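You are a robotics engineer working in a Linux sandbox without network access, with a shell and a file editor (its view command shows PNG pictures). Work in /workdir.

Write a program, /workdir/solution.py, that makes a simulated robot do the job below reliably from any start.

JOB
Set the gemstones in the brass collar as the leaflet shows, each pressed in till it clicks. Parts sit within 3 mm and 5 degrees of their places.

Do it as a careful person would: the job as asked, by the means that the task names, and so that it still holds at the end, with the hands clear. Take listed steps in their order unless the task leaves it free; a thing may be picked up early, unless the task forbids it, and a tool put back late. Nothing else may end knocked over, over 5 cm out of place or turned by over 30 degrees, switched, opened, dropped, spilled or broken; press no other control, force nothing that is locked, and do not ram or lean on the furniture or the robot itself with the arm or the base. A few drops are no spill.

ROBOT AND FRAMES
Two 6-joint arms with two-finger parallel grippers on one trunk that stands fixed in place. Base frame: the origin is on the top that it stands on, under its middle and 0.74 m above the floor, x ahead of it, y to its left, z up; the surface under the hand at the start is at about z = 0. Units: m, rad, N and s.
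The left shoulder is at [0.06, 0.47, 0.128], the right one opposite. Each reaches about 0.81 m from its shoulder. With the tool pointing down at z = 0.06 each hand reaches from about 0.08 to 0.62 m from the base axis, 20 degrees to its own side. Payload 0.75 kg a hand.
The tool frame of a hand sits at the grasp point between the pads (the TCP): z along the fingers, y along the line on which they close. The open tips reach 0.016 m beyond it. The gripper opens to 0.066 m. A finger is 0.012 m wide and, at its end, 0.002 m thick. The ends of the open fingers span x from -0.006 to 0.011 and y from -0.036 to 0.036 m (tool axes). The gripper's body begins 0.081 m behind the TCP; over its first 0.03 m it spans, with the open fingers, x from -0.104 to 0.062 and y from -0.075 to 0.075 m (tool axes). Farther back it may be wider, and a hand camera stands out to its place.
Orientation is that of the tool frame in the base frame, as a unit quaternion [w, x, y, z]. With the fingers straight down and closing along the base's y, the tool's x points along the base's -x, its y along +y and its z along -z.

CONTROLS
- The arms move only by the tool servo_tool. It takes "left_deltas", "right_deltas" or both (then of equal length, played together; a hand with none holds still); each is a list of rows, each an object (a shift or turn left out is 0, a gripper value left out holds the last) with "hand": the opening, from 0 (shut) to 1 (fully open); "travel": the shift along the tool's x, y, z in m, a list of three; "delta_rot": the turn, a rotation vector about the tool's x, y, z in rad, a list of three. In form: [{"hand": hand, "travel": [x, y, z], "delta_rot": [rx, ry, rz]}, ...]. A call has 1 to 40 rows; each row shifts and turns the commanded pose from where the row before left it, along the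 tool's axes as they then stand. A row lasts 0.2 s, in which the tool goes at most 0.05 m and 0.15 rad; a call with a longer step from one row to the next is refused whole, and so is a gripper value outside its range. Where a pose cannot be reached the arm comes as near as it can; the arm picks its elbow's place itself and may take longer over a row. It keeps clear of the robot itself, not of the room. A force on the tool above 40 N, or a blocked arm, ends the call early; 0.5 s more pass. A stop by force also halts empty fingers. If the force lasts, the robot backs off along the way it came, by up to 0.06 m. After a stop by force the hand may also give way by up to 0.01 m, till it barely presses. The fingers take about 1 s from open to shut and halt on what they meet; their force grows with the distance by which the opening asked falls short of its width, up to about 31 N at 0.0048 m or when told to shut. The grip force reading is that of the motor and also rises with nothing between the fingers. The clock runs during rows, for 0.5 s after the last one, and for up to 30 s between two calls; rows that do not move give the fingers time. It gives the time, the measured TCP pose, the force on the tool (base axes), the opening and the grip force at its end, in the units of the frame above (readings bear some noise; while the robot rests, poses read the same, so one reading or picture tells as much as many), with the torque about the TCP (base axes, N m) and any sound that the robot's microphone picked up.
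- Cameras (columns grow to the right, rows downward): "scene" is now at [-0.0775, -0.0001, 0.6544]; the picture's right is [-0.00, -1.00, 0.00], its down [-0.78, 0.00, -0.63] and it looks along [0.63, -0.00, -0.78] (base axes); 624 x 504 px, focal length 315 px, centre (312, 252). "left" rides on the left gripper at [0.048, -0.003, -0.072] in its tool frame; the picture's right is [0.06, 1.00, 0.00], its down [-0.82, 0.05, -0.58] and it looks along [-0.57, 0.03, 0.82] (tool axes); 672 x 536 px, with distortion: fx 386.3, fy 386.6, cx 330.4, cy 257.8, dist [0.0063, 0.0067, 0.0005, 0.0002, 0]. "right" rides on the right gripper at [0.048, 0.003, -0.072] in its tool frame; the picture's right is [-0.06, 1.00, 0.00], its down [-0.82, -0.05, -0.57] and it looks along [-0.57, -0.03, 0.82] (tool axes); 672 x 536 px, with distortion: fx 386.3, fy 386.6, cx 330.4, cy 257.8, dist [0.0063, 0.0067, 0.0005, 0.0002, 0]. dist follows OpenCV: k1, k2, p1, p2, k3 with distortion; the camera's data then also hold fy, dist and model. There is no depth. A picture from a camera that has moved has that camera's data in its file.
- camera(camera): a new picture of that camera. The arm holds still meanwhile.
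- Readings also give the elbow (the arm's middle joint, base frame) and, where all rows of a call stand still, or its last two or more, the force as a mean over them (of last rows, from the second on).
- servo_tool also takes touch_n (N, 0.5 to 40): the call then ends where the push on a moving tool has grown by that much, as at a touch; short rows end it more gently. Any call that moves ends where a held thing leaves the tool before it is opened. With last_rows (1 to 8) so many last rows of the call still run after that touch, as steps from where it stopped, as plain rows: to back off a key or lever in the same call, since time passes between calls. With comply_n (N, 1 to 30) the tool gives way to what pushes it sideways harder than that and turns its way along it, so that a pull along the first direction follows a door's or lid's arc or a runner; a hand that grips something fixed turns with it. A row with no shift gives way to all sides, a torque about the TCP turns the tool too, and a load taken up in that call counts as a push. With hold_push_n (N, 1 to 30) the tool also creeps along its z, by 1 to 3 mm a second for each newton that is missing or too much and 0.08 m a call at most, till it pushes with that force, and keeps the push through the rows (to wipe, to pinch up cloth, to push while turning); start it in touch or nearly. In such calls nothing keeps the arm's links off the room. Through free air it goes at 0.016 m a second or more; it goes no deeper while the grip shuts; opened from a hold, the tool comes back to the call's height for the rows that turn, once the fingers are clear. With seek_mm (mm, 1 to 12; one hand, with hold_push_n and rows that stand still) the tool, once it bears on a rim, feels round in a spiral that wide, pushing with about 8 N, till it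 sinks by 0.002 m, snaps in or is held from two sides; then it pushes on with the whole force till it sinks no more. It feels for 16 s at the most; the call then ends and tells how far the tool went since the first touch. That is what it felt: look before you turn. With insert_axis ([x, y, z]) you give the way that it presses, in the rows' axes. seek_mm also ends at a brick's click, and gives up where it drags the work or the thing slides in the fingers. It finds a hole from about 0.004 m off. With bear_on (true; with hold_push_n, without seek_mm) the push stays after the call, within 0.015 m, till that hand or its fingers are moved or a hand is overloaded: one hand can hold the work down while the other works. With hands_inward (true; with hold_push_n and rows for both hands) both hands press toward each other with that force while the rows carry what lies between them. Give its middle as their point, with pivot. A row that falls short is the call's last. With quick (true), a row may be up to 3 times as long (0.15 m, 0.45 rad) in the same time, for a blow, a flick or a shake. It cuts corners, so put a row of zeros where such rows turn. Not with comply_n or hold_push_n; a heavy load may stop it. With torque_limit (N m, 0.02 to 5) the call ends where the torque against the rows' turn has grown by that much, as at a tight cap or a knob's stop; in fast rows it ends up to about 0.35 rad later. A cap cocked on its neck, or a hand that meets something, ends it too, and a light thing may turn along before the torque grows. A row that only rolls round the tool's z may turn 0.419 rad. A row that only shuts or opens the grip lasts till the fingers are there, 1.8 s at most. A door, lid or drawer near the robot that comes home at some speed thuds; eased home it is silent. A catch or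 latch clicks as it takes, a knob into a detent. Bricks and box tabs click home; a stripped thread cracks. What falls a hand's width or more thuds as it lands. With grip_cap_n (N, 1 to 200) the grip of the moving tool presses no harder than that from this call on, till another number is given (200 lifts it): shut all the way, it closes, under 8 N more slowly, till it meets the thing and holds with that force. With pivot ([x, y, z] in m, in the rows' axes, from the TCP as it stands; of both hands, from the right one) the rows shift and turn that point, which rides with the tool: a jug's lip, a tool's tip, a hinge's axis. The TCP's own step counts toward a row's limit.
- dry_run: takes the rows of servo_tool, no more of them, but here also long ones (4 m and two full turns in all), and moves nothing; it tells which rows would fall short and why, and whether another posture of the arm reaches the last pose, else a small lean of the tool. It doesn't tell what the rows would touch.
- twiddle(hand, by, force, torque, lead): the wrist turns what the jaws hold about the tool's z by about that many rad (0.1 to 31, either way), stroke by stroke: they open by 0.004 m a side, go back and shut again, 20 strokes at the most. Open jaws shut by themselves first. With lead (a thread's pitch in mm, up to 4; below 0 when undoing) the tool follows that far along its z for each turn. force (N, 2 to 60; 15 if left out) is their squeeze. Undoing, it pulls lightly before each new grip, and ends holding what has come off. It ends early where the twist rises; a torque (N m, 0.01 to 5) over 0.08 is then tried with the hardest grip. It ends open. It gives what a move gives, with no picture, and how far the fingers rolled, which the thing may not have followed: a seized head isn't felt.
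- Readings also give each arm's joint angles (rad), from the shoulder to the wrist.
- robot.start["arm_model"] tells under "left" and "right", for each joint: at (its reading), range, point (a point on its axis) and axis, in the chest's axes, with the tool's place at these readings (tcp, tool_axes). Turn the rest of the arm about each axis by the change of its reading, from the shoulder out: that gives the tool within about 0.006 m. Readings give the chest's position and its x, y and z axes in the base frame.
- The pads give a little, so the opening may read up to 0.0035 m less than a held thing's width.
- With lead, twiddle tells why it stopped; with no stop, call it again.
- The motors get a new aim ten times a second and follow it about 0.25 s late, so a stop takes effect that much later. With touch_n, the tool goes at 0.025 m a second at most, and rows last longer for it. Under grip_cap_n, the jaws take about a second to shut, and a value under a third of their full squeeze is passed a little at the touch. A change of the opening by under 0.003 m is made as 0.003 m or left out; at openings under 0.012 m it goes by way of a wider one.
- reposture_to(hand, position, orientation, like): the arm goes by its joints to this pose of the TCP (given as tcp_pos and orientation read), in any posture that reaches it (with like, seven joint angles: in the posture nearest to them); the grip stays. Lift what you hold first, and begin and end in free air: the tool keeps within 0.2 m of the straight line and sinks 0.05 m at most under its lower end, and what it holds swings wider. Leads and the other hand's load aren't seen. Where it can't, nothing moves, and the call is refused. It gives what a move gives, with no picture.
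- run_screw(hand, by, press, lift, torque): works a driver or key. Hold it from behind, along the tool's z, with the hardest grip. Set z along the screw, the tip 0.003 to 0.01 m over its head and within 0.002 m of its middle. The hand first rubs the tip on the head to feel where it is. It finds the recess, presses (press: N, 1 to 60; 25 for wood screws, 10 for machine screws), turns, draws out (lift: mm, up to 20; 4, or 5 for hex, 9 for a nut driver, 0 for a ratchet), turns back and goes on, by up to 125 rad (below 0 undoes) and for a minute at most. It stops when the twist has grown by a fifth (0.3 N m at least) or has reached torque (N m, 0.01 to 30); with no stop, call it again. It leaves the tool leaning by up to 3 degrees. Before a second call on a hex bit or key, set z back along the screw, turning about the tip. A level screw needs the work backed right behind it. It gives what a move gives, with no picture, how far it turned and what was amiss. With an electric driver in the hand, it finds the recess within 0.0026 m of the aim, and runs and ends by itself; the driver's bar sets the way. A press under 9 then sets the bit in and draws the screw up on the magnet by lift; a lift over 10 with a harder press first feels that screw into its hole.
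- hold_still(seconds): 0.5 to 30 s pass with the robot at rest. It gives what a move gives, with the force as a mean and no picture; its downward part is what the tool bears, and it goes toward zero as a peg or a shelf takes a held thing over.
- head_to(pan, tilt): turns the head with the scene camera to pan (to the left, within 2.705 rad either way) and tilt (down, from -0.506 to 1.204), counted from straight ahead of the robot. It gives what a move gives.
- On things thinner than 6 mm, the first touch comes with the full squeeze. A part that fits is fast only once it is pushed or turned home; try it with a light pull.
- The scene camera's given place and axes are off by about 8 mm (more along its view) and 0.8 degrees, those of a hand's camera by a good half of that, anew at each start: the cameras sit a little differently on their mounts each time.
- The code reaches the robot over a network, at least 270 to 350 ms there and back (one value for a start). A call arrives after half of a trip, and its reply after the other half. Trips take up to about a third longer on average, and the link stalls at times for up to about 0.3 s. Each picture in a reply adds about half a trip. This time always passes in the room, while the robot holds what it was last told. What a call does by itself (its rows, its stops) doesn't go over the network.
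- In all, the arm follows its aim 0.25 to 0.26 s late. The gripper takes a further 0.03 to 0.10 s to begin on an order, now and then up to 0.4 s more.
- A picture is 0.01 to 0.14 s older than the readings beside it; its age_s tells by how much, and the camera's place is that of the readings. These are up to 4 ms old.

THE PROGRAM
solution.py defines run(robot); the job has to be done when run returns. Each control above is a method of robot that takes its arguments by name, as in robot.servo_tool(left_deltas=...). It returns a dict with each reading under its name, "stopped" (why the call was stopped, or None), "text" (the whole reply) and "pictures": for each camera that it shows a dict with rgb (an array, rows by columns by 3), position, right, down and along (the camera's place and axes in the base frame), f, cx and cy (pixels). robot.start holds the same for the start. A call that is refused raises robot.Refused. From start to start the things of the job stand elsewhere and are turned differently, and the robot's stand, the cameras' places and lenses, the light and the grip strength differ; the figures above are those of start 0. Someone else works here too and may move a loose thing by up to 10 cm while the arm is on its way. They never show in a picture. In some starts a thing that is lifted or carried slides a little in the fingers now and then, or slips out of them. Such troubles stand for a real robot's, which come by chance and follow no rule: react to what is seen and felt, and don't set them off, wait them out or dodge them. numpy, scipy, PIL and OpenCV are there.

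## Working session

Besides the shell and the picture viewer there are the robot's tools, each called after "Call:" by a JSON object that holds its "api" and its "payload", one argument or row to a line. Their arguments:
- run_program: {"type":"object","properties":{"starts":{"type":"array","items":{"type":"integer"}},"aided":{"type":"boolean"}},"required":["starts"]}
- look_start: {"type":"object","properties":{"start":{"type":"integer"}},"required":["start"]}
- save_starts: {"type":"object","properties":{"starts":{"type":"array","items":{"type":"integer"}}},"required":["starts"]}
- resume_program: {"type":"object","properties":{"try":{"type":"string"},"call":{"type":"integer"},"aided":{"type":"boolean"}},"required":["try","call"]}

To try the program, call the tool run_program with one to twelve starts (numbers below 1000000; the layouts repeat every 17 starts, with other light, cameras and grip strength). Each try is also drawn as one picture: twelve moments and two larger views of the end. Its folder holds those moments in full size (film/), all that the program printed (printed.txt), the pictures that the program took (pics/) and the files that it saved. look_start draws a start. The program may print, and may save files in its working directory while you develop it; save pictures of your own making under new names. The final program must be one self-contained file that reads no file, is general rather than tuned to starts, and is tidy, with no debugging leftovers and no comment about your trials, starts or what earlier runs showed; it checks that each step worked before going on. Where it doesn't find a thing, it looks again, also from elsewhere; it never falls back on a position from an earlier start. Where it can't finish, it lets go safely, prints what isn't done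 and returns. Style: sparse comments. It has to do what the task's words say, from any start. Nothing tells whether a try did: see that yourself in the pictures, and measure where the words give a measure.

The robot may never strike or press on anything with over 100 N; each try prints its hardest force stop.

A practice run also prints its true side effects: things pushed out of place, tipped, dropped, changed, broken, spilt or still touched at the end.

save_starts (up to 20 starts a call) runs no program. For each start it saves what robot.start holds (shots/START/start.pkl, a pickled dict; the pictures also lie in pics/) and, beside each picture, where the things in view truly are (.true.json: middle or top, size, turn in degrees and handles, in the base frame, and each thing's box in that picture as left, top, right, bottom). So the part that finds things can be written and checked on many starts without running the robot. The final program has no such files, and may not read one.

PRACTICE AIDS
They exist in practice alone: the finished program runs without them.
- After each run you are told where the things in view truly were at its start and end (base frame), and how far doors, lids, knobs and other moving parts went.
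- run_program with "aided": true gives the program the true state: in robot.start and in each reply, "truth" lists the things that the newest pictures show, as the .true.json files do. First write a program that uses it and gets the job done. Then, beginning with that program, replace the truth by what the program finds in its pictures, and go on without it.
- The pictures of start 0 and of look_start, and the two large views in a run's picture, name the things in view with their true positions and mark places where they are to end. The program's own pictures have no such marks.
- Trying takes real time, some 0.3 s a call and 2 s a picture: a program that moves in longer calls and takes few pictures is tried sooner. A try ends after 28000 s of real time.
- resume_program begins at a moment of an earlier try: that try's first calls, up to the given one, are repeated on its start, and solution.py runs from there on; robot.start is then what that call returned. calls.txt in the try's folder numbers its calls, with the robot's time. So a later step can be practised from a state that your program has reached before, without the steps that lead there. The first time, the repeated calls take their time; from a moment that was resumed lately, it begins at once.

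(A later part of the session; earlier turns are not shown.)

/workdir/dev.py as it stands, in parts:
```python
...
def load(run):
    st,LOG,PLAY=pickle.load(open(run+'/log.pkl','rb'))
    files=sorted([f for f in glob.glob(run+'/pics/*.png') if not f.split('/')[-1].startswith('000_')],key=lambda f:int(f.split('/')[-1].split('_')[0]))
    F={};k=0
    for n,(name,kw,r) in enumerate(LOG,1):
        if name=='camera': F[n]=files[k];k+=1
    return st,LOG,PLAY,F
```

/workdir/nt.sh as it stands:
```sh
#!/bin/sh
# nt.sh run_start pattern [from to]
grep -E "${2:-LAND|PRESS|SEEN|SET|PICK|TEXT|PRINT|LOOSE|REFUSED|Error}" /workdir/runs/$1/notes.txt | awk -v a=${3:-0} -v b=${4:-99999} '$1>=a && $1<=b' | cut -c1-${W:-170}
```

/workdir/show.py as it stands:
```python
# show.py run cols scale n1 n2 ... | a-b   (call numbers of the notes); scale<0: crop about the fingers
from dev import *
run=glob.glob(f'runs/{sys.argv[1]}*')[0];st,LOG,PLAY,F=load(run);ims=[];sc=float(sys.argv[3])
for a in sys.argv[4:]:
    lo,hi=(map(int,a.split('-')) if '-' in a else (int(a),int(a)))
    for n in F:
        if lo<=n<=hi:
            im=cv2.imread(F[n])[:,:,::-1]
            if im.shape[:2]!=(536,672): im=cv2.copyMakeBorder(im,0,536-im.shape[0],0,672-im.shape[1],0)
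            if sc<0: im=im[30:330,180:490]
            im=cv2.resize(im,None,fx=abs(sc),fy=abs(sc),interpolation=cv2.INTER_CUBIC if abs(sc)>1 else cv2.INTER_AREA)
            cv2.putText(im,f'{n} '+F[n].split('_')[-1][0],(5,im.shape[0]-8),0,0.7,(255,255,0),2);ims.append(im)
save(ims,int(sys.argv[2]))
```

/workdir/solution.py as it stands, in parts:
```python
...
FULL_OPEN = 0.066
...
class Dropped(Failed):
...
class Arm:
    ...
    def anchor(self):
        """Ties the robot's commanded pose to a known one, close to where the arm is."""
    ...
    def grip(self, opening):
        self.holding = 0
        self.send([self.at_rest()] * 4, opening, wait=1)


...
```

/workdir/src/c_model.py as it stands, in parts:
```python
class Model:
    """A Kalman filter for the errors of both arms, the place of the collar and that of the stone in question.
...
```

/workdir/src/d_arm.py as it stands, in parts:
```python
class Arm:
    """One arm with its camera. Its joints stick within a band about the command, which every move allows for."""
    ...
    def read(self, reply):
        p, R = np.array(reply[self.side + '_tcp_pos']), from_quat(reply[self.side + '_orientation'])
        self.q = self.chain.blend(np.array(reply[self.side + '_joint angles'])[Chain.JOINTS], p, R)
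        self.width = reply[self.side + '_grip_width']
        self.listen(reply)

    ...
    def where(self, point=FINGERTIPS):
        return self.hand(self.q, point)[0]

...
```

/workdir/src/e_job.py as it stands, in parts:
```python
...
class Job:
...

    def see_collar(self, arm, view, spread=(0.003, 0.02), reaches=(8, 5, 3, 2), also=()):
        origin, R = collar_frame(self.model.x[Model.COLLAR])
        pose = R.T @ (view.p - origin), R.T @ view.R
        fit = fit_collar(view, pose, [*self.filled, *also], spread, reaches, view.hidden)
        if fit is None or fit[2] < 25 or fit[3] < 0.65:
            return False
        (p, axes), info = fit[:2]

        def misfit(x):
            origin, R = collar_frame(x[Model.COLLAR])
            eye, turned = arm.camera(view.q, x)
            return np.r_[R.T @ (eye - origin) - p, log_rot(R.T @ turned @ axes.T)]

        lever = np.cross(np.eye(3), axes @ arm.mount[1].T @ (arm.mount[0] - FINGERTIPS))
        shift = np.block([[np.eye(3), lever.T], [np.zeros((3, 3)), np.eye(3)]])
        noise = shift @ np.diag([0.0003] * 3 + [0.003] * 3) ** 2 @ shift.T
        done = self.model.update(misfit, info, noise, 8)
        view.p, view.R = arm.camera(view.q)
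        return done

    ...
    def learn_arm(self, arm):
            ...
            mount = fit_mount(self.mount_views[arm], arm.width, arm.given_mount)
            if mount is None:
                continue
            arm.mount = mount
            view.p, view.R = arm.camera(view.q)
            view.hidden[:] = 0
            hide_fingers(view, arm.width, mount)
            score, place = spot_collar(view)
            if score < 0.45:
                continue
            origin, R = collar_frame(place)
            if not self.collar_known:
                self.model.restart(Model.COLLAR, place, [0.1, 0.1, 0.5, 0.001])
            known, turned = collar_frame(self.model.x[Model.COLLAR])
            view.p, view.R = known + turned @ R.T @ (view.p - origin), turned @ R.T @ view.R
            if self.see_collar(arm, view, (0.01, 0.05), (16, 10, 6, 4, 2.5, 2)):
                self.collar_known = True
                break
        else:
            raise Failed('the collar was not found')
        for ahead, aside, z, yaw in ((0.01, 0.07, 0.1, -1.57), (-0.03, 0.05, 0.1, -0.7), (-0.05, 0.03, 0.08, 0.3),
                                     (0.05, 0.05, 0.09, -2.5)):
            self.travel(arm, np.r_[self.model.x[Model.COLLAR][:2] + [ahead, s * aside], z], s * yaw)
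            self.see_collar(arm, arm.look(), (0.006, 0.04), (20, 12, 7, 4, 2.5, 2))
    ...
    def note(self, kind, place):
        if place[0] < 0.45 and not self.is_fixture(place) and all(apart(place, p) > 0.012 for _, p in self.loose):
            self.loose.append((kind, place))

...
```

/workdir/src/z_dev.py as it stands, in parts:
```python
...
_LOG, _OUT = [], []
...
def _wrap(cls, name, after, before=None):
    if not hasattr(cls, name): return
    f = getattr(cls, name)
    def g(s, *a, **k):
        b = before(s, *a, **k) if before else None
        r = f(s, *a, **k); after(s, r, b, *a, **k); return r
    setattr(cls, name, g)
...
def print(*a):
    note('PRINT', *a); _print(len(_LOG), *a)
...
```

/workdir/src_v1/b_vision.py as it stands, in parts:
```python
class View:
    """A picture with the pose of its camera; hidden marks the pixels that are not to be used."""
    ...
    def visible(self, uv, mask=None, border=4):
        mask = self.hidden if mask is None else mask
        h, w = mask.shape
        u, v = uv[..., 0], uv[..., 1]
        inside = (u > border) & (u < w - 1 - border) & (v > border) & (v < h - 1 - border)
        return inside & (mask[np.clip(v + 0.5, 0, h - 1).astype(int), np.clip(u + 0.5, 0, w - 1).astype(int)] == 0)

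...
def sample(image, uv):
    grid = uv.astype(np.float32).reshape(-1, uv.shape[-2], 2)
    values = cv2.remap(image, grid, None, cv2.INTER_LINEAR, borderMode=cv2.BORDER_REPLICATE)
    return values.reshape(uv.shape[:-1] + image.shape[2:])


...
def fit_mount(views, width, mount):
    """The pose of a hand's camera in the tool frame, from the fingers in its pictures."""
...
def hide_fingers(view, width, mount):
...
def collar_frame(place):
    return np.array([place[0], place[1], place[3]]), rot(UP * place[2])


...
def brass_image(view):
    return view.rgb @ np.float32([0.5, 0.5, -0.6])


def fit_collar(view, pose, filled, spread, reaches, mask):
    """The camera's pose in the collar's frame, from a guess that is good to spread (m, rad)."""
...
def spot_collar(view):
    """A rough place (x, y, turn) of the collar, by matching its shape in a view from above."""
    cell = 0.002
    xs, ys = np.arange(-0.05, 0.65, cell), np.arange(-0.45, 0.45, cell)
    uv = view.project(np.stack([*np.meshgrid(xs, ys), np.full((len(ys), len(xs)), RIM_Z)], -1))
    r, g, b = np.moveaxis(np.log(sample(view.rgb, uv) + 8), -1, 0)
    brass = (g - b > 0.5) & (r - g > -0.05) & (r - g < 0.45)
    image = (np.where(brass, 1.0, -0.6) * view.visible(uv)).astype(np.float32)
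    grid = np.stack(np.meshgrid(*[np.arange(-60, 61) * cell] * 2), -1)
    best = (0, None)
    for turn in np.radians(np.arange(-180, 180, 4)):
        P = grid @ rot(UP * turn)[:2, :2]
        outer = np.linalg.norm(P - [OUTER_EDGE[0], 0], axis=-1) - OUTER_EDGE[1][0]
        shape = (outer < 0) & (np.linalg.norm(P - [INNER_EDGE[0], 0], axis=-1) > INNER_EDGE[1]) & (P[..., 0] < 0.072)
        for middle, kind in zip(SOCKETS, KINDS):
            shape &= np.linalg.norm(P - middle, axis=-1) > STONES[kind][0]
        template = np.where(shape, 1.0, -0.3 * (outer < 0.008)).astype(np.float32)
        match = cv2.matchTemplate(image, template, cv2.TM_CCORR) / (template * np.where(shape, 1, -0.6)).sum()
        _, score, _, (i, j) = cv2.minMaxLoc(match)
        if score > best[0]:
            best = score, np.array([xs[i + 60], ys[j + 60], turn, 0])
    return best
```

View /workdir/tmp/a.png

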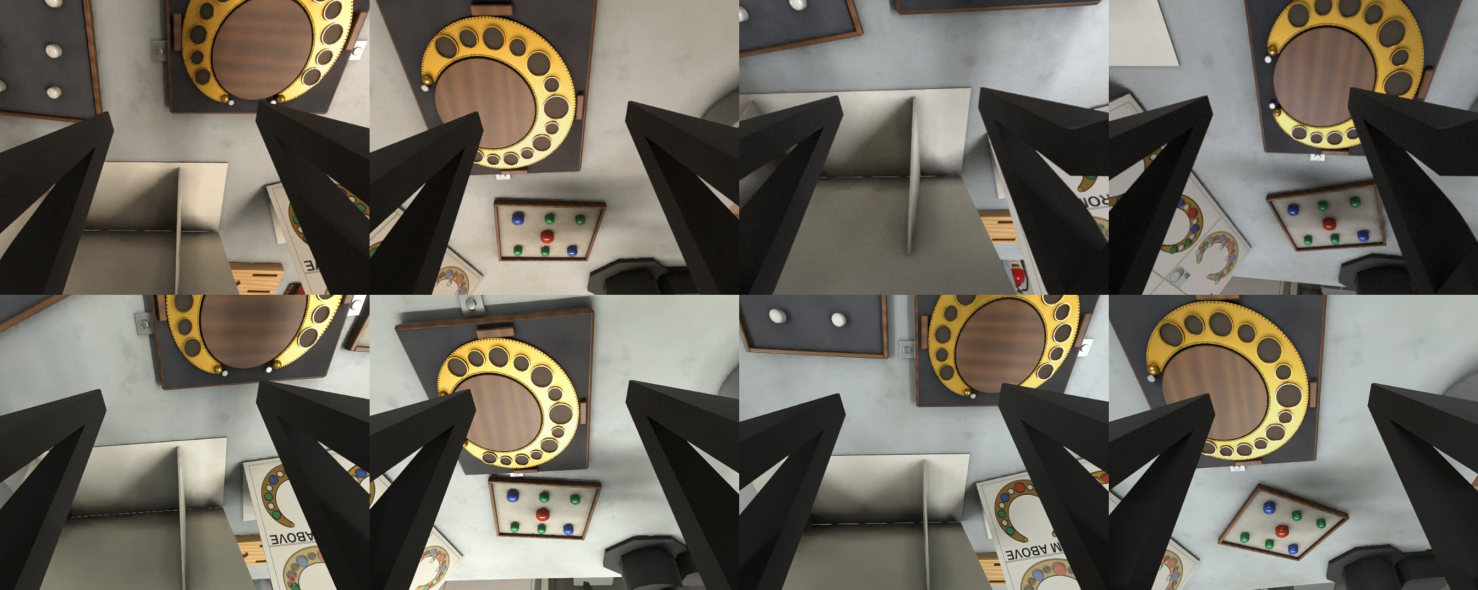

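```bash
cd /workdir && python3 - <<'E'
s=open('src/b_vision.py').read()
s=s.replace('''    r, g, b = np.moveaxis(np.log(sample(view.rgb, uv) + 8), -1, 0)
    brass = (g - b > 0.5) & (r - g > -0.05) & (r - g < 0.45)
    image = (np.where(brass, 1.0, -0.6) * view.visible(uv)).astype(np.float32)
''','''    brass, seen = sample(brass_image(view), uv), view.visible(uv)
    image = (np.clip(10 * brass / np.percentile(brass[seen], 99) - 6.8, -0.6, 1) * seen).astype(np.float32)
''')
open('src/b_vision.py','w').write(s)
E
cat > an16.py <<'E'
from dev import *
import time
class FR:
    def __init__(s,st): s.start=st
for run in sorted(sum([glob.glob('runs/'+a+'*') for a in sys.argv[1:]],[])):
    st,LOG,PLAY,F=load(run);out=[]
    for side in ('right','left'):
      arm=Arm(FR(st),side,Model());views=[View(st['pictures'][side])]
      for n in [n for n in F if side in LOG[n-1][2]['pictures']][:1]:
        pic=dict(LOG[n-1][2]['pictures'][side]);pic['rgb']=cv2.imread(F[n])[:,:,::-1];v=View(pic);views.append(v)
        m=fit_mount(views,0.066,arm.given_mount);hide_fingers(v,0.066,m)
        sc,pl=spot_collar(v);o,R=collar_frame(pl)
        fit=fit_collar(v,(R.T@(v.p-o),R.T@v.R),[],(0.01,0.05),(16,10,6,4,2.5,2),v.hidden)
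        out.append('%s %.2f %s %d %.2f'%(side[0],sc,(pl[:3]*[1000,1000,57]).round(),fit[2],fit[3]))
    print(run[5:],*out,sep=' | ')
E
python3 an16.py 015 016 017 018
```

```text
015_start0 | r 0.64 [314. -50.   0.] 537 0.94 | l 0.52 [316. -48.  -4.] 560 1.00
016_start11 | r 0.67 [320.   6.  -4.] 605 0.98 | l 0.62 [310.   8.   0.] 612 1.00
016_start14 | r 0.61 [266.   0.   0.] 612 1.00 | l 0.62 [246.   2.   0.] 593 0.99
016_start3 | r 0.59 [212.  10.  -4.] 455 0.98 | l 0.53 [202.   0.   8.] 505 0.98
016_start5 | r 0.74 [262.   2.   0.] 613 1.00 | l 0.54 [266.  16.   0.] 611 0.99
017_start14 | r 0.61 [266.   2.   0.] 611 0.99 | l 0.62 [246.   2.   0.] 594 1.00
017_start18 | r 0.60 [326. -36.   0.] 574 0.95 | l 0.52 [320. -44.   0.] 566 0.99
017_start19 | r 0.56 [316.  26.   0.] 596 0.99 | l 0.53 [316.  26.   0.] 608 0.99
017_start21 | r 0.58 [316. -52.  -4.] 522 0.93 | l 0.44 [316. -16.   0.] 606 1.00
017_start23 | r 0.53 [216. -60.   0.] 400 0.86 | l 0.43 [204. -56.   0.] 501 0.99
017_start24 | r 0.41 [262.  -8.   4.] 596 0.99 | l 0.65 [260.  10.   0.] 611 0.99
018_start25 | r 0.63 [320. -32.  -4.] 561 0.95
018_start26 | r 0.50 [204. -54.  -4.] 402 0.95
018_start27 | r 0.54 [324.   2.   0.] 602 0.98 | l 0.58 [320.  22.   0.] 606 0.99
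018_start29 | r 0.52 [314. -14.   0.] 583 0.95
018_start30 | r 0.47 [276.   0.  -4.] 588 0.96 | l 0.48 [236.  -2.   4.] 571 0.99
018_start32 | r 0.61 [326. -40.   0.] 559 0.93
018_start33 | r 0.55 [256.  10.   0.] 601 1.00 | l 0.67 [262.  10.   4.] 590 0.99
018_start39 | r 0.53 [264.   2.   0.] 590 0.99 | l 0.62 [278.  16.   0.] 609 0.99
```

```bash
cd /workdir && ./nt.sh 018_start30 'LAND|PRESS|SEEN|SET|PICK|PRINT|LOOSE|stopped|heard: [^s]|see_held|tip' 112 128 | cut -c1-200;  ./nt.sh 018_start30 'LAND|PRESS|SEEN|SET|PICK|PRINT|LOOSE|stopped|heard: [^s]' 128 175; grep -h "left the tool" runs/018_start30/notes.txt | cut -c150-420; ./nt.sh 018_start27 'LAND|PRESS|SEEN|SET|PICK|PRINT' 190 220; python3 show.py 018_start30 3 0.7 110-132
```

```text
 112       l tip [54.96, 284.67, 13.27] lag [3, 10, 3, 3, 4, -2] F [0.4, -0.8, -1.8] w 38.1 0.1
 113       l tip [56.97, 280.51, 13.1] lag [-4, 10, 1, -1, -2, -4] F [-1.2, -3.5, -1.0] w 38.1 0.0
 114       l tip [56.02, 281.31, 13.07] lag [-2, 10, 1, 1, 1, 1] F [1.1, 1.4, -1.0] w 38.1 0.2
 115       l tip [56.52, 283.89, 9.41] lag [-2, 0, 2, 0, 2, -4] F [0.8, 2.3, 2.3] w 38.1 0.1
 116       l tip [56.68, 283.91, 9.4] lag [-1, 10, 1, 1, 1, -4] F [-0.8, 0.9, 0.4] w 21.4 33.4
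 116 PICKED [-0.87, -0.0, 20.4]
 116 SETTING left 4 blue
 117       l tip [56.1, 283.1, 59.99] lag [4, 20, 1, -1, -7, 6] F [-1.4, -3.5, -1.9] w 21.4 33.4
 119       l tip [221.89, -34.35, 64.12] lag [-1, 18, 15, -1, 0, 0] F [-5.4, 14.6, -5.2] w 21.4 33.1
 120   see_held [-0.87, -0.0, 20.4] -> [-1.36, -0.03, 19.66]
 121    TEXT stopped in row 3 (left hand): the held thing left the tool; the commanded pose is now the measured one ['stopped in row 3 (left hand): the held thing left th
 122 PRINT a stone slipped out of the fingers
 123       l tip [221.7, -36.83, 58.45] lag [1, 32, 10, -1, -5, 4] F [7.0, -17.9, 1.1] w 0.0 25.2
 125       l tip [223.75, 43.19, 190.28] lag [-4, 27, -2, 2, 4, -4] F [1.1, -3.1, -0.5] w 66.0 0.0
 126 LOOSE [('g', [161.1, 225.0]), ('g', [111.1, 194.8]), ('g', [102.3, 318.8]), ('g', [153.3, 346.9]), ('b', [221.3, -35.5]), ('w', [142.1, -233.9]), ('w', [242.0, -181.
 128       l tip [250.43, 300.8, 120.12] lag [-2, 11, 3, -1, 1, 0] F [3.4, -2.6, 0.1] w 66.0 0.1
 131 SEEN [0.0, 0.13, 0.5]
 140 PRESS True calls 6 touch 1.36 moved [-0.36, -0.66, -1.01] [-3.6, -5.2, -3.7]
 141 SET 4 blue None seat [220.5, -35.83, 21.09]
 141 PICK left green [161.09, 224.98, 5.0]
 152 PICKED [0.82, 0.0, 21.05]
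 152 SETTING left 10 green
 160 LAND landed [-1.37, -0.75, -1.84] stirred [-1.07, -0.33, -2.52] foot [-0.89, -0.06, 20.86]
 163 SEEN [-0.11, 0.04, 0.5]
 173 PRESS True calls 6 touch 1.16 moved [-0.11, 0.32, -0.83] [-0.2, 1.8, -0.6]
 174 SET 10 green None seat [265.97, 90.36, 21.07]
 174 PICK left green [111.11, 194.84, 5.0]
he held thing left the tool; the commanded pose is now the measured one']
 190 PICKED [0.03, -0.0, 20.61]
 190 SETTING left 12 green
 199 LAND landed [0.74, -0.36, -0.81] stirred [0.7, -0.18, -1.4] foot [-0.02, 0.08, 20.73]
 202 SEEN [0.33, -1.19, 0.5]
 215 PRESS False calls 11 touch 1.58 moved [-0.51, 0.94, -0.21] [-0.8, 0.7, -1.0]
 219 PRINT a green stone did not click
 219 PICK left green [365.7, 77.53, 22.76]
```

View /workdir/tmp/a.png

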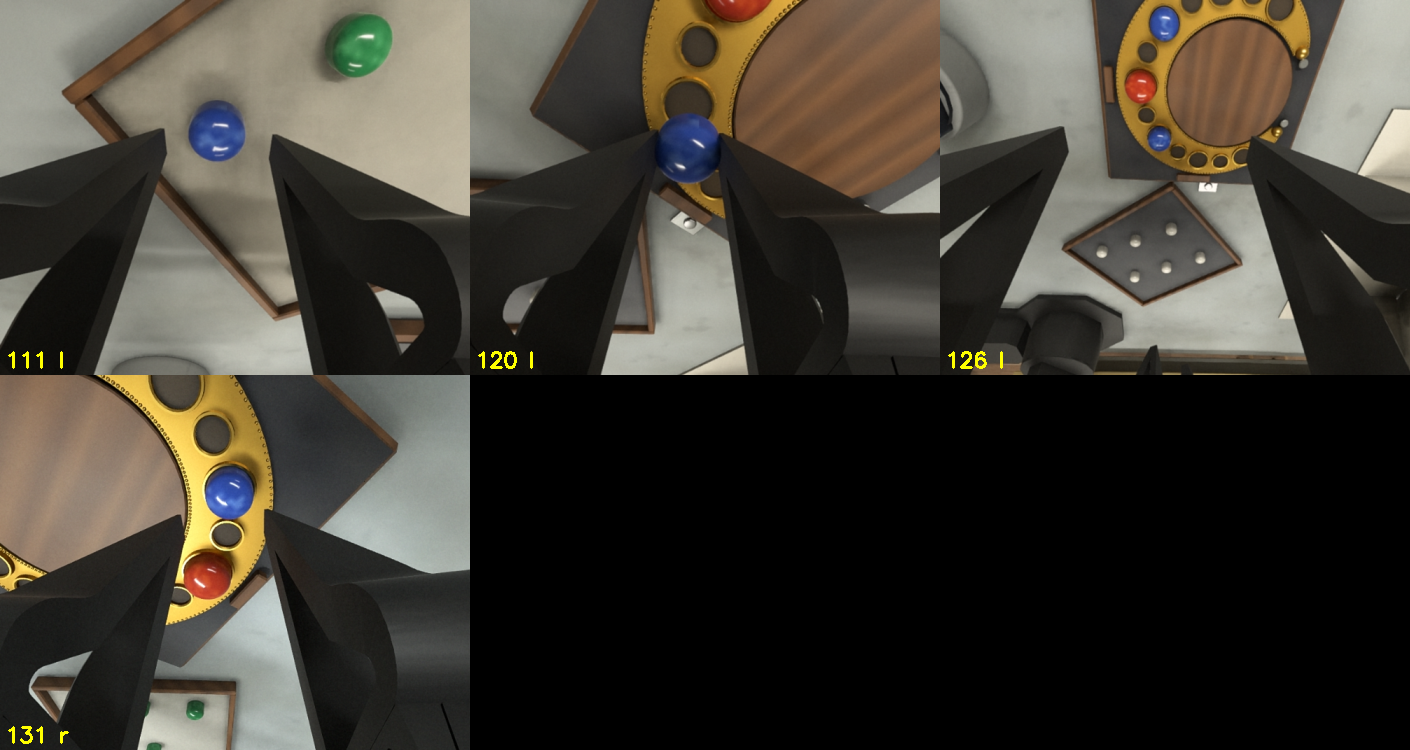

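```bash
cd /workdir && python3 - <<'E'
s=open('src/e_job.py').read()
s=s.replace("def see_collar(self, arm, view, spread=(0.003, 0.02), reaches=(8, 5, 3, 2), also=()):","def see_collar(self, arm, view, spread=(0.003, 0.02), reaches=(8, 5, 3, 2), least=25, also=()):")
s=s.replace("fit[2] < 25 or","fit[2] < least or")
s=s.replace("if score < 0.45:","if score < 0.25:")
s=s.replace("(16, 10, 6, 4, 2.5, 2)):","(16, 10, 6, 4, 2.5, 2), 250):")
open('src/e_job.py','w').write(s)
E
cat > src/z_drop.py <<'E'

# forced drops, for trying the recovery
_rng = np.random.default_rng(_SEED)
_servo = Arm.servo
_DROPS = [0]
def _dropping(s, rows):
    far = np.linalg.norm([r['travel'] for r in rows], axis=1).sum()
    if s.holding and s.where()[2] > 0.05 and far > 0.02 and _DROPS[0] < _MAXDROPS and _rng.random() < (0.6 if far > 0.1 else 0.12):
        i = int(_rng.integers(0, max(1, len(rows) - 3) if far > 0.1 else 2))
        rows = [dict(r) for r in rows[:i + 3]]; rows[i]['hand'] = (s.holding + 0.008) / FULL_OPEN
        s.holding = 0; _DROPS[0] += 1
        _servo(s, rows); s.anchor(); s.grip(0)
        note('FORCED at', s.where() * 1000)
        raise Dropped('forced drop')
    return _servo(s, rows)
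Arm.servo = _dropping
_KNOWN = []
def _truth(s, r, b):
    t = _LOG[-1][2].get('truth') or []
    for x in (t['things'] if isinstance(t, dict) else t):
        if 'gem' in x['name'] and all(x['name'] != y['name'] or np.abs(np.subtract(x['centre'], y['centre'])).max() > 0.004 or abs(x['tilt'] - y['tilt']) > 5 for y in _KNOWN):
            _KNOWN.append(x)
            if _DROPS[0]: note('TRUTH', x['name'], x['centre'], 'tilt', x['tilt'], 'yaw', x['yaw'], x['foot_top_z'])
_wrap(Arm, 'look', _truth)
E
cat > build.sh <<'E'
#!/bin/sh
# build.sh [dev [limit [drops seed]]]
cd /workdir
cat src/[a-y]_*.py > solution.py
if [ "$1" = dev ]; then sed "s/^_LIMIT = 99/_LIMIT = ${2:-99}/" src/z_dev.py >> solution.py; fi
if [ -n "$3" ]; then echo "_MAXDROPS, _SEED = $3, ${4:-0}" >> solution.py; cat src/${5:-z_drop}.py >> solution.py; fi
python3 -m py_compile solution.py && rm -rf __pycache__
E
./build.sh dev 99 30 1
```

```text
(no output)
```

Call:
{"api": "run_program", "payload": {
  "starts": [25,29],
  "aided": true
}}

```text
start 25: the program ran to its end; ended at 2281 s after 1166 calls; force stops 1, the hardest at 41 N; side effects: none; picture: runs/019_start25/film.png
truly, at the start (base frame, m): red gemstone middle [0.267, 0.246, 0.014], turned -95.0 degrees; white gemstone middle [0.28, -0.278, 0.012], turned -96.0 degrees; white gemstone middle [0.272, -0.353, 0.012], turned -96.0 degrees; blue gemstone middle [0.32, 0.186, 0.013], turned -95.0 degrees; blue gemstone middle [0.215, 0.303, 0.013], turned -95.0 degrees; white gemstone middle [0.334, -0.296, 0.012], turned -96.0 degrees; white gemstone middle [0.325, -0.37, 0.012], turned -96.0 degrees; green gemstone middle [0.33, 0.292, 0.012], turned -95.0 degrees; green gemstone middle [0.204, 0.197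, 0.012], turned -95.0 degrees; white gemstone middle [0.387, -0.313, 0.012], turned -96.0 degrees; white gemstone middle [0.379, -0.387, 0.012], turned -96.0 degrees; green gemstone middle [0.262, 0.19, 0.012], turned -95.0 degrees; green gemstone middle [0.273, 0.301, 0.012], turned -95.0 degrees; brass collar middle [0.313, -0.04, 0.024], turned -90.0 degrees; large stone tray middle [0.267, 0.246, 0.006], turned -95.0 degrees; small stone tray middle [0.329, -0.34, 0.006], turned -96.0 degrees
truly, at the end (base frame, m): red gemstone middle [0.253, -0.042, 0.03], turned -106.0 degrees; white gemstone middle [0.27, -0.193, 0.008], turned -114.0 degrees; white gemstone middle [0.343, -0.218, 0.007], turned 175.0 degrees; blue gemstone middle [0.272, 0.01, 0.029], turned -170.0 degrees; blue gemstone middle [0.273, -0.092, 0.029], turned -50.0 degrees; white gemstone middle [0.282, -0.204, 0.008], turned 95.0 degrees; white gemstone middle [0.294, -0.109, 0.028], turned -16.0 degrees; green gemstone middle [0.317, -0.117, 0.028], turned -11.0 degrees; green gemstone middle [0.362, 0.028, 0.028], turned 49.0 degrees; white gemstone middle [0.341, -0.117, 0.028], turned 62.0 degrees; white gemstone middle [0.507, -0.166, 0.008], turned 127.0 degrees; green gemstone middle [0.315, 0.035, 0.028], turned 156.0 degrees; green gemstone middle [0.364, -0.108, 0.028], turned 133.0 degrees; small stone tray middle [0.348, -0.321, 0.006], turned -94.0 degrees; large stone tray middle [0.267, 0.246, 0.006], turned -95.0 degrees; brass collar middle [0.314, -0.041, 0.024], turned -89.0 degrees
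55 forced drop
114 forced drop
184 forced drop
202 forced drop
214 a stone slipped out of the fingers
260 a blue stone did not click
292 forced drop
369 forced drop
439 forced drop
535 forced drop
614 forced drop
631 forced drop
648 forced drop
687 a white stone is no longer where it was seen
703 forced drop
718 the fingers did not close well on a white stone
731 the fingers did not close well on a white stone
745 the fingers did not close well on a white stone
758 the fingers did not close well on a white stone
771 the fingers did not close well on a white stone
784 the fingers did not close well on a white stone
794 the fingers did not close well on a white stone
807 the fingers did not close well on a white stone
821 the fingers did not close well on a white stone
827 a white stone is no longer where it was seen
831 a white stone is no longer where it was seen
871 a white stone is no longer where it was seen
885 forced drop
920 a white stone is no longer where it was seen
968 a white stone is no longer where it was seen
1016 a white stone is no longer where it was seen
1064 a white stone is no longer where it was seen
1112 a white stone is no longer where it was seen
Traceback (most recent call last):
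  File "solution.py", line 1141, in run
    try: _run(_Spy(robot))
         ~~~~^^^^^^^^^^^^^
  File "solution.py", line 1072, in run
    Job(robot).run()
    ~~~~~~~~~~~~~~^^
  File "solution.py", line 1067, in run
    self.set_all(kind)
    ~~~~~~~~~~~~^^^^^^
  File "solution.py", line 1049, in set_all
    self.advance(kind)
    ~~~~~~~~~~~~^^^^^^
  File "solution.py", line 1024, in advance
    place = self.find(kind)
  File "solution.py", line 874, in find
    raise Missing(f'no loose {kind} stone was found')
<run_path>.Missing: no loose white stone was found
calls 1166 set 9

start 29: the program ran to its end; ended at 2291 s after 1196 calls; force stops 3, the hardest at 44 N; side effects: none; picture: runs/019_start29/film.png
truly, at the start (base frame, m): red gemstone middle [0.3, 0.251, 0.014], turned -99.0 degrees; white gemstone middle [0.15, -0.227, 0.012], turned -72.0 degrees; white gemstone middle [0.173, -0.299, 0.012], turned -72.0 degrees; blue gemstone middle [0.35, 0.188, 0.013], turned -99.0 degrees; blue gemstone middle [0.251, 0.311, 0.013], turned -99.0 degrees; white gemstone middle [0.205, -0.221, 0.012], turned -72.0 degrees; white gemstone middle [0.228, -0.292, 0.012], turned -72.0 degrees; green gemstone middle [0.366, 0.293, 0.012], turned -99.0 degrees; green gemstone middle [0.235, 0.205, 0.012], turned -99.0 degrees; white gemstone middle [0.261, -0.215, 0.012], turned -72.0 degrees; white gemstone middle [0.284, -0.286, 0.012], turned -72.0 degrees; green gemstone middle [0.292, 0.195, 0.012], turned -99.0 degrees; green gemstone middle [0.309, 0.305, 0.012], turned -99.0 degrees; brass collar middle [0.313, 0.01, 0.024], turned -90.0 degrees; large stone tray middle [0.3, 0.251, 0.006], turned -99.0 degrees; small stone tray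 middle [0.219, -0.264, 0.006], turned -72.0 degrees
truly, at the end (base frame, m): red gemstone middle [0.253, 0.012, 0.03], turned 55.0 degrees; white gemstone middle [0.15, -0.227, 0.012], turned -72.0 degrees; white gemstone middle [0.173, -0.299, 0.012], turned -72.0 degrees; blue gemstone middle [0.273, 0.063, 0.029], turned -151.0 degrees; blue gemstone middle [0.271, -0.039, 0.029], turned -173.0 degrees; white gemstone middle [0.205, -0.221, 0.012], turned -72.0 degrees; white gemstone middle [0.228, -0.292, 0.012], turned -72.0 degrees; green gemstone middle [0.362, -0.058, 0.028], turned 163.0 degrees; green gemstone middle [0.317, 0.087, 0.028], turned 152.0 degrees; white gemstone middle [0.261, -0.215, 0.012], turned -72.0 degrees; white gemstone middle [0.284, -0.286, 0.012], turned -72.0 degrees; green gemstone middle [0.313, -0.064, 0.031], turned 100.0 degrees; green gemstone middle [0.364, 0.078, 0.028], turned 92.0 degrees; large stone tray middle [0.3, 0.251, 0.006], turned -99.0 degrees; small stone tray middle [0.219, -0.264, 0.006], turned -72.0 degrees; brass collar middle [0.314, 0.011, 0.024], turned -91.0 degrees
54 forced drop
98 a red stone did not click
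157 forced drop
203 forced drop
221 forced drop
294 the fingers did not close well on a blue stone
333 a blue stone did not click
469 forced drop
524 forced drop
558 forced drop
585 a green stone did not click
599 forced drop
608 a green stone did not click
656 a green stone did not click
706 forced drop
752 a green stone did not click
760 a green stone did not click
774 forced drop
841 forced drop
870 a green stone did not click
901 forced drop
934 a green stone did not click
987 a green stone did not click
1076 forced drop
Traceback (most recent call last):
  File "solution.py", line 1141, in run
    try: _run(_Spy(robot))
         ~~~~^^^^^^^^^^^^^
  File "solution.py", line 1072, in run
    Job(robot).run()
    ~~~~~~~~~~~~~~^^
  File "solution.py", line 1067, in run
    self.set_all(kind)
    ~~~~~~~~~~~~^^^^^^
  File "solution.py", line 1049, in set_all
    self.advance(kind)
    ~~~~~~~~~~~~^^^^^^
  File "solution.py", line 1024, in advance
    place = self.find(kind)
  File "solution.py", line 874, in find
    raise Missing(f'no loose {kind} stone was found')
<run_path>.Missing: no loose green stone was found
calls 1196 set 6
```

```bash
cd /workdir; for s in 25 29; do echo == $s; W=125 ./nt.sh 019_start$s 'FORCED|TRUTH|slipped|click' | sed 's/ gemstone//; s/PRINT //' ; done
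```

```text
== 25
  55 FORCED at [250.7, -28.03, 63.71]
  58 TRUTH red [0.252, 0.043, 0.027] tilt 0 yaw -126.0 [0.018, 0.035]
  74 TRUTH red [0.253, -0.04, 0.066] tilt 0 yaw -106.0 [0.057, 0.074]
  76 TRUTH red [0.252, -0.041, 0.036] tilt 0 yaw -106.0 [0.027, 0.045]
  83 TRUTH red [0.252, -0.041, 0.031] tilt 0 yaw -107.0 [0.022, 0.039]
 114 FORCED at [268.76, 9.04, 62.52]
 117 TRUTH blue [0.274, 0.021, 0.032] tilt 0 yaw -173.0 [0.024, 0.04]
 131 TRUTH blue [0.324, -0.02, 0.07] tilt 1 yaw -106.0 [0.062, 0.078]
 139 TRUTH blue [0.324, -0.019, 0.03] tilt 0 yaw -106.0 [0.022, 0.038]
 153 TRUTH blue [0.272, 0.009, 0.063] tilt 0 yaw -172.0 [0.055, 0.071]
 155 TRUTH blue [0.272, 0.009, 0.038] tilt 0 yaw -172.0 [0.03, 0.046]
 160 TRUTH blue [0.273, 0.011, 0.03] tilt 0 yaw -172.0 [0.022, 0.038]
 184 FORCED at [321.54, -21.47, 65.98]
 187 TRUTH blue [0.309, 0.027, 0.032] tilt 0 yaw -108.0 [0.024, 0.04]
 202 FORCED at [269.28, -85.89, 62.63]
 205 TRUTH blue [0.271, -0.064, 0.032] tilt 128 yaw -65.0 [0.016, 0.047]
 214 a stone slipped out of the fingers
 217 TRUTH blue [0.261, -0.069, 0.03] tilt 152 yaw -77.0 [0.017, 0.044]
 230 TRUTH blue [0.274, -0.092, 0.067] tilt 153 yaw -25.0 [0.054, 0.081]
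 232 TRUTH blue [0.273, -0.092, 0.038] tilt 154 yaw -25.0 [0.025, 0.052]
 239 TRUTH blue [0.274, -0.09, 0.029] tilt 167 yaw -26.0 [0.018, 0.04]
 260 TRUTH blue [0.275, -0.09, 0.029] tilt 179 yaw -25.0 [0.021, 0.037]
 260 a blue stone did not click
 273 TRUTH blue [0.326, -0.021, 0.066] tilt 179 yaw -96.0 [0.058, 0.074]
 281 TRUTH blue [0.325, -0.021, 0.03] tilt 180 yaw -96.0 [0.022, 0.038]
 292 FORCED at [293.03, -54.92, 62.81]
 295 TRUTH blue [0.286, -0.025, 0.03] tilt 0 yaw -114.0 [0.022, 0.038]
 308 TRUTH blue [0.273, -0.091, 0.068] tilt 1 yaw -49.0 [0.06, 0.076]
 310 TRUTH blue [0.273, -0.09, 0.038] tilt 1 yaw -50.0 [0.03, 0.046]
 316 TRUTH blue [0.273, -0.091, 0.03] tilt 0 yaw -50.0 [0.022, 0.038]
 338 TRUTH green [0.315, 0.035, 0.065] tilt 1 yaw 154.0 [0.058, 0.073]
 340 TRUTH green [0.316, 0.035, 0.038] tilt 0 yaw 154.0 [0.031, 0.045]
 345 TRUTH green [0.316, 0.036, 0.03] tilt 0 yaw 154.0 [0.022, 0.037]
 369 FORCED at [276.22, 117.48, 62.5]
 372 TRUTH green [0.257, 0.135, 0.007] tilt 0 yaw -169.0 [0.0, 0.015]
 387 TRUTH green [0.364, 0.028, 0.065] tilt 0 yaw 48.0 [0.058, 0.073]
 389 TRUTH green [0.363, 0.026, 0.038] tilt 0 yaw 48.0 [0.031, 0.045]
 395 TRUTH green [0.364, 0.028, 0.03] tilt 0 yaw 48.0 [0.022, 0.037]
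 417 TRUTH green [0.327, -0.019, 0.07] tilt 1 yaw -119.0 [0.063, 0.078]
 427 TRUTH green [0.325, -0.019, 0.029] tilt 0 yaw -120.0 [0.022, 0.037]
 439 FORCED at [352.11, -96.55, 62.44]
 442 TRUTH green [0.356, -0.086, 0.029] tilt 0 yaw -14.0 [0.022, 0.037]
 457 TRUTH green [0.363, -0.108, 0.069] tilt 1 yaw 133.0 [0.061, 0.076]
 459 TRUTH green [0.364, -0.108, 0.038] tilt 1 yaw 133.0 [0.03, 0.045]
 466 TRUTH green [0.364, -0.108, 0.03] tilt 0 yaw 132.0 [0.022, 0.037]
 535 FORCED at [329.41, 205.9, 62.3]
 538 TRUTH green [0.325, 0.263, 0.012] tilt 0 yaw -94.0 [0.005, 0.02]
 584 TRUTH green [0.317, -0.115, 0.067] tilt 0 yaw -12.0 [0.06, 0.074]
 586 TRUTH green [0.318, -0.116, 0.036] tilt 0 yaw -12.0 [0.028, 0.043]
 592 TRUTH green [0.317, -0.116, 0.03] tilt 0 yaw -11.0 [0.022, 0.037]
 614 FORCED at [286.12, -130.6, 61.14]
 617 TRUTH white [0.291, -0.279, 0.013] tilt 90 yaw 3.0 [0.002, 0.023]
 631 FORCED at [332.63, -184.76, 60.66]
 634 TRUTH white [0.286, -0.221, 0.008] tilt 90 yaw -74.0 [-0.003, 0.018]
 648 FORCED at [314.09, -193.39, 61.35]
 651 TRUTH white [0.27, -0.193, 0.008] tilt 90 yaw -114.0 [0.0, 0.015]
 665 TRUTH white [0.341, -0.117, 0.064] tilt 0 yaw 61.0 [0.058, 0.071]
 667 TRUTH white [0.343, -0.115, 0.035] tilt 0 yaw 61.0 [0.028, 0.042]
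 672 TRUTH white [0.341, -0.116, 0.029] tilt 0 yaw 62.0 [0.022, 0.036]
 687 TRUTH white [0.33, -0.346, 0.012] tilt 0 yaw -94.0 [0.005, 0.018]
 703 FORCED at [296.31, -154.9, 61.25]
 706 TRUTH white [0.31, -0.234, 0.008] tilt 90 yaw -27.0 [-0.003, 0.018]
 706 TRUTH white [0.284, -0.23, 0.007] tilt 90 yaw 99.0 [-0.001, 0.016]
 722 TRUTH white [0.314, -0.23, 0.007] tilt 90 yaw -14.0 [-0.003, 0.018]
 722 TRUTH white [0.323, -0.365, 0.012] tilt 0 yaw -96.0 [0.005, 0.018]
 722 TRUTH white [0.377, -0.382, 0.012] tilt 0 yaw -96.0 [0.005, 0.018]
 735 TRUTH white [0.328, -0.363, 0.012] tilt 0 yaw -97.0 [0.005, 0.018]
 735 TRUTH white [0.381, -0.381, 0.012] tilt 0 yaw -97.0 [0.005, 0.018]
 749 TRUTH white [0.318, -0.226, 0.007] tilt 90 yaw -3.0 [-0.001, 0.016]
 749 TRUTH white [0.282, -0.204, 0.008] tilt 90 yaw 95.0 [0.0, 0.015]
 749 TRUTH white [0.337, -0.359, 0.012] tilt 0 yaw -93.0 [0.005, 0.018]
 749 TRUTH white [0.391, -0.373, 0.012] tilt 0 yaw -94.0 [0.005, 0.018]
 762 TRUTH white [0.323, -0.222, 0.007] tilt 90 yaw 178.0 [-0.003, 0.018]
 775 TRUTH white [0.328, -0.222, 0.008] tilt 90 yaw 174.0 [-0.003, 0.018]
 775 TRUTH white [0.34, -0.355, 0.012] tilt 0 yaw -94.0 [0.005, 0.018]
 788 TRUTH white [0.333, -0.222, 0.008] tilt 90 yaw -179.0 [-0.001, 0.016]
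 798 TRUTH white [0.397, -0.366, 0.012] tilt 0 yaw -94.0 [0.005, 0.018]
 811 TRUTH white [0.339, -0.218, 0.008] tilt 90 yaw 177.0 [-0.003, 0.018]
 811 TRUTH white [0.345, -0.35, 0.012] tilt 0 yaw -94.0 [0.005, 0.018]
 825 TRUTH white [0.343, -0.218, 0.007] tilt 90 yaw 175.0 [-0.001, 0.016]
 844 TRUTH white [0.294, -0.109, 0.066] tilt 0 yaw -16.0 [0.059, 0.072]
 846 TRUTH white [0.294, -0.107, 0.036] tilt 0 yaw -16.0 [0.029, 0.043]
 857 TRUTH white [0.294, -0.108, 0.029] tilt 0 yaw -15.0 [0.022, 0.036]
 885 FORCED at [255.68, -69.16, 62.09]
 888 TRUTH white [0.507, -0.166, 0.008] tilt 99 yaw 127.0 [-0.003, 0.019]
== 29
  54 FORCED at [260.44, 8.57, 64.29]
  57 TRUTH red [0.287, 0.034, 0.031] tilt 168 yaw 137.0 [0.018, 0.043]
  71 TRUTH red [0.253, 0.012, 0.067] tilt 168 yaw 109.0 [0.055, 0.079]
  73 TRUTH red [0.252, 0.012, 0.038] tilt 168 yaw 109.0 [0.026, 0.05]
  79 TRUTH red [0.252, 0.014, 0.03] tilt 175 yaw 108.0 [0.02, 0.04]
  98 a red stone did not click
 111 TRUTH red [0.325, 0.001, 0.066] tilt 177 yaw 139.0 [0.056, 0.075]
 118 TRUTH red [0.324, 0.001, 0.031] tilt 180 yaw 139.0 [0.022, 0.039]
 128 TRUTH red [0.254, 0.01, 0.067] tilt 180 yaw 109.0 [0.059, 0.076]
 157 FORCED at [332.33, -1.14, 30.57]
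 161 TRUTH red [0.366, 0.02, 0.031] tilt 0 yaw 90.0 [0.022, 0.039]
 174 TRUTH red [0.251, 0.011, 0.066] tilt 0 yaw 55.0 [0.057, 0.075]
 176 TRUTH red [0.251, 0.012, 0.034] tilt 1 yaw 55.0 [0.026, 0.043]
 192 TRUTH red [0.252, 0.011, 0.03] tilt 0 yaw 55.0 [0.021, 0.038]
 203 FORCED at [270.17, 155.46, 62.85]
 206 TRUTH blue [0.258, 0.208, 0.013] tilt 0 yaw -139.0 [0.005, 0.021]
 221 FORCED at [285.16, 69.87, 63.38]
 224 TRUTH blue [0.241, 0.142, 0.008] tilt 180 yaw -157.0 [0.0, 0.016]
 239 TRUTH blue [0.272, 0.063, 0.061] tilt 178 yaw 135.0 [0.053, 0.069]
 241 TRUTH blue [0.273, 0.063, 0.03] tilt 178 yaw 135.0 [0.022, 0.038]
 263 TRUTH blue [0.326, 0.001, 0.065] tilt 180 yaw -155.0 [0.058, 0.073]
 272 TRUTH blue [0.324, 0.001, 0.03] tilt 180 yaw -155.0 [0.022, 0.038]
 298 TRUTH blue [0.326, 0.001, 0.03] tilt 167 yaw -154.0 [0.019, 0.041]
 308 TRUTH blue [0.274, -0.042, 0.068] tilt 168 yaw -132.0 [0.057, 0.08]
 310 TRUTH blue [0.272, -0.043, 0.038] tilt 167 yaw -132.0 [0.027, 0.049]
 316 TRUTH blue [0.274, -0.042, 0.029] tilt 167 yaw -132.0 [0.018, 0.04]
 333 TRUTH blue [0.272, -0.042, 0.029] tilt 180 yaw -133.0 [0.021, 0.037]
 333 a blue stone did not click
 353 TRUTH blue [0.326, -0.004, 0.068] tilt 178 yaw 158.0 [0.059, 0.076]
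 373 TRUTH blue [0.277, -0.043, 0.069] tilt 180 yaw -133.0 [0.061, 0.077]
 375 TRUTH blue [0.274, -0.042, 0.036] tilt 180 yaw -133.0 [0.028, 0.044]
 469 FORCED at [330.44, 2.52, 61.26]
 472 TRUTH blue [0.301, 0.036, 0.03] tilt 0 yaw -82.0 [0.022, 0.038]
 489 TRUTH blue [0.275, 0.063, 0.066] tilt 0 yaw -150.0 [0.058, 0.074]
 491 TRUTH blue [0.273, 0.063, 0.037] tilt 0 yaw -150.0 [0.029, 0.044]
 498 TRUTH blue [0.273, 0.062, 0.03] tilt 0 yaw -151.0 [0.022, 0.038]
 521 TRUTH blue [0.272, -0.04, 0.074] tilt 1 yaw -173.0 [0.066, 0.082]
 524 FORCED at [280.01, -40.64, 41.59]
 528 TRUTH blue [0.271, -0.04, 0.03] tilt 0 yaw -174.0 [0.022, 0.038]
 558 FORCED at [322.77, 90.86, 62.42]
 561 TRUTH green [0.318, 0.087, 0.028] tilt 168 yaw 124.0 [0.018, 0.038]
 585 TRUTH green [0.318, 0.087, 0.028] tilt 180 yaw 122.0 [0.021, 0.036]
 585 a green stone did not click
 599 FORCED at [331.1, 40.38, 62.3]
 602 TRUTH green [0.317, 0.092, 0.03] tilt 116 yaw 132.0 [0.015, 0.045]
 608 a green stone did not click
 621 TRUTH green [0.324, 0.0, 0.07] tilt 116 yaw -118.0 [0.055, 0.085]
 631 TRUTH green [0.323, 0.0, 0.031] tilt 116 yaw -117.0 [0.016, 0.046]
 641 TRUTH green [0.316, -0.066, 0.07] tilt 116 yaw -13.0 [0.055, 0.085]
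 643 TRUTH green [0.316, -0.067, 0.039] tilt 116 yaw -13.0 [0.024, 0.054]
 650 TRUTH green [0.316, -0.066, 0.03] tilt 116 yaw -13.0 [0.015, 0.045]
 656 a green stone did not click
 672 TRUTH green [0.318, 0.088, 0.065] tilt 0 yaw 152.0 [0.057, 0.072]
 674 TRUTH green [0.319, 0.087, 0.037] tilt 1 yaw 152.0 [0.03, 0.044]
 679 TRUTH green [0.316, 0.087, 0.03] tilt 0 yaw 152.0 [0.022, 0.037]
 706 FORCED at [371.01, 80.58, 63.4]
 709 TRUTH green [0.364, 0.081, 0.031] tilt 20 yaw 94.0 [0.02, 0.042]
 748 TRUTH green [0.311, -0.068, 0.03] tilt 113 yaw -42.0 [0.018, 0.043]
 752 a green stone did not click
 760 a green stone did not click
 774 FORCED at [339.49, 11.39, 63.05]
 777 TRUTH green [0.329, -0.006, 0.029] tilt 0 yaw -141.0 [0.022, 0.037]
 798 TRUTH green [0.314, -0.065, 0.067] tilt 1 yaw -37.0 [0.06, 0.075]
 800 TRUTH green [0.315, -0.057, 0.048] tilt 2 yaw -37.0 [0.04, 0.056]
 800 TRUTH green [0.311, -0.065, 0.031] tilt 96 yaw 6.0 [0.018, 0.044]
 808 TRUTH green [0.319, -0.065, 0.046] tilt 35 yaw -40.0 [0.033, 0.058]
 822 TRUTH green [0.315, -0.063, 0.047] tilt 30 yaw -43.0 [0.034, 0.059]
 841 FORCED at [324.21, -56.77, 62.06]
 844 TRUTH green [0.308, -0.165, 0.01] tilt 90 yaw 180.0 [-0.003, 0.022]
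 858 TRUTH green [0.316, -0.065, 0.069] tilt 108 yaw 91.0 [0.055, 0.084]
 860 TRUTH green [0.316, -0.065, 0.037] tilt 108 yaw 91.0 [0.023, 0.052]
 866 TRUTH green [0.314, -0.061, 0.03] tilt 114 yaw 98.0 [0.015, 0.046]
 870 a green stone did not click
 891 TRUTH green [0.329, -0.003, 0.031] tilt 115 yaw -2.0 [0.018, 0.045]
 901 FORCED at [338.52, -3.7, 60.44]
 917 TRUTH green [0.311, -0.066, 0.068] tilt 90 yaw -66.0 [0.055, 0.081]
 919 TRUTH green [0.312, -0.064, 0.038] tilt 90 yaw -66.0 [0.025, 0.05]
 924 TRUTH green [0.312, -0.065, 0.031] tilt 90 yaw -65.0 [0.018, 0.044]
 934 a green stone did not click
 946 TRUTH green [0.326, -0.002, 0.067] tilt 90 yaw -168.0 [0.054, 0.08]
 953 TRUTH green [0.275, 0.001, 0.029] tilt 163 yaw 111.0 [0.018, 0.039]
 953 TRUTH green [0.326, 0.002, 0.032] tilt 90 yaw 4.0 [0.019, 0.044]
 972 TRUTH green [0.317, -0.065, 0.069] tilt 91 yaw 108.0 [0.056, 0.082]
 974 TRUTH green [0.317, -0.064, 0.04] tilt 90 yaw 108.0 [0.027, 0.053]
 980 TRUTH green [0.316, -0.065, 0.031] tilt 90 yaw 109.0 [0.018, 0.044]
 987 a green stone did not click
 999 TRUTH green [0.313, -0.065, 0.065] tilt 164 yaw -82.0 [0.055, 0.075]
1001 TRUTH green [0.312, -0.062, 0.047] tilt 165 yaw -82.0 [0.037, 0.058]
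1006 TRUTH green [0.317, -0.06, 0.047] tilt 162 yaw -81.0 [0.036, 0.058]
1006 TRUTH green [0.314, -0.064, 0.031] tilt 105 yaw 107.0 [0.018, 0.043]
1012 TRUTH green [0.319, -0.064, 0.045] tilt 155 yaw -82.0 [0.033, 0.057]
1027 TRUTH green [0.323, -0.002, 0.068] tilt 152 yaw 174.0 [0.056, 0.08]
1047 TRUTH green [0.314, -0.064, 0.068] tilt 180 yaw -76.0 [0.06, 0.075]
1049 TRUTH green [0.317, -0.061, 0.046] tilt 178 yaw -76.0 [0.039, 0.054]
1073 TRUTH green [0.325, -0.003, 0.069] tilt 171 yaw 179.0 [0.06, 0.078]
1076 FORCED at [334.66, 2.51, 39.62]
1080 TRUTH green [0.368, 0.005, 0.029] tilt 0 yaw 20.0 [0.022, 0.037]
1094 TRUTH green [0.36, -0.058, 0.068] tilt 0 yaw 163.0 [0.061, 0.075]
1096 TRUTH green [0.359, -0.058, 0.037] tilt 0 yaw 163.0 [0.029, 0.044]
1104 TRUTH green [0.361, -0.058, 0.03] tilt 0 yaw 164.0 [0.022, 0.037]
1131 TRUTH green [0.365, 0.079, 0.067] tilt 0 yaw 92.0 [0.059, 0.074]
1133 TRUTH green [0.365, 0.078, 0.036] tilt 0 yaw 92.0 [0.029, 0.043]
1138 TRUTH green [0.365, 0.078, 0.03] tilt 0 yaw 92.0 [0.022, 0.037]
```

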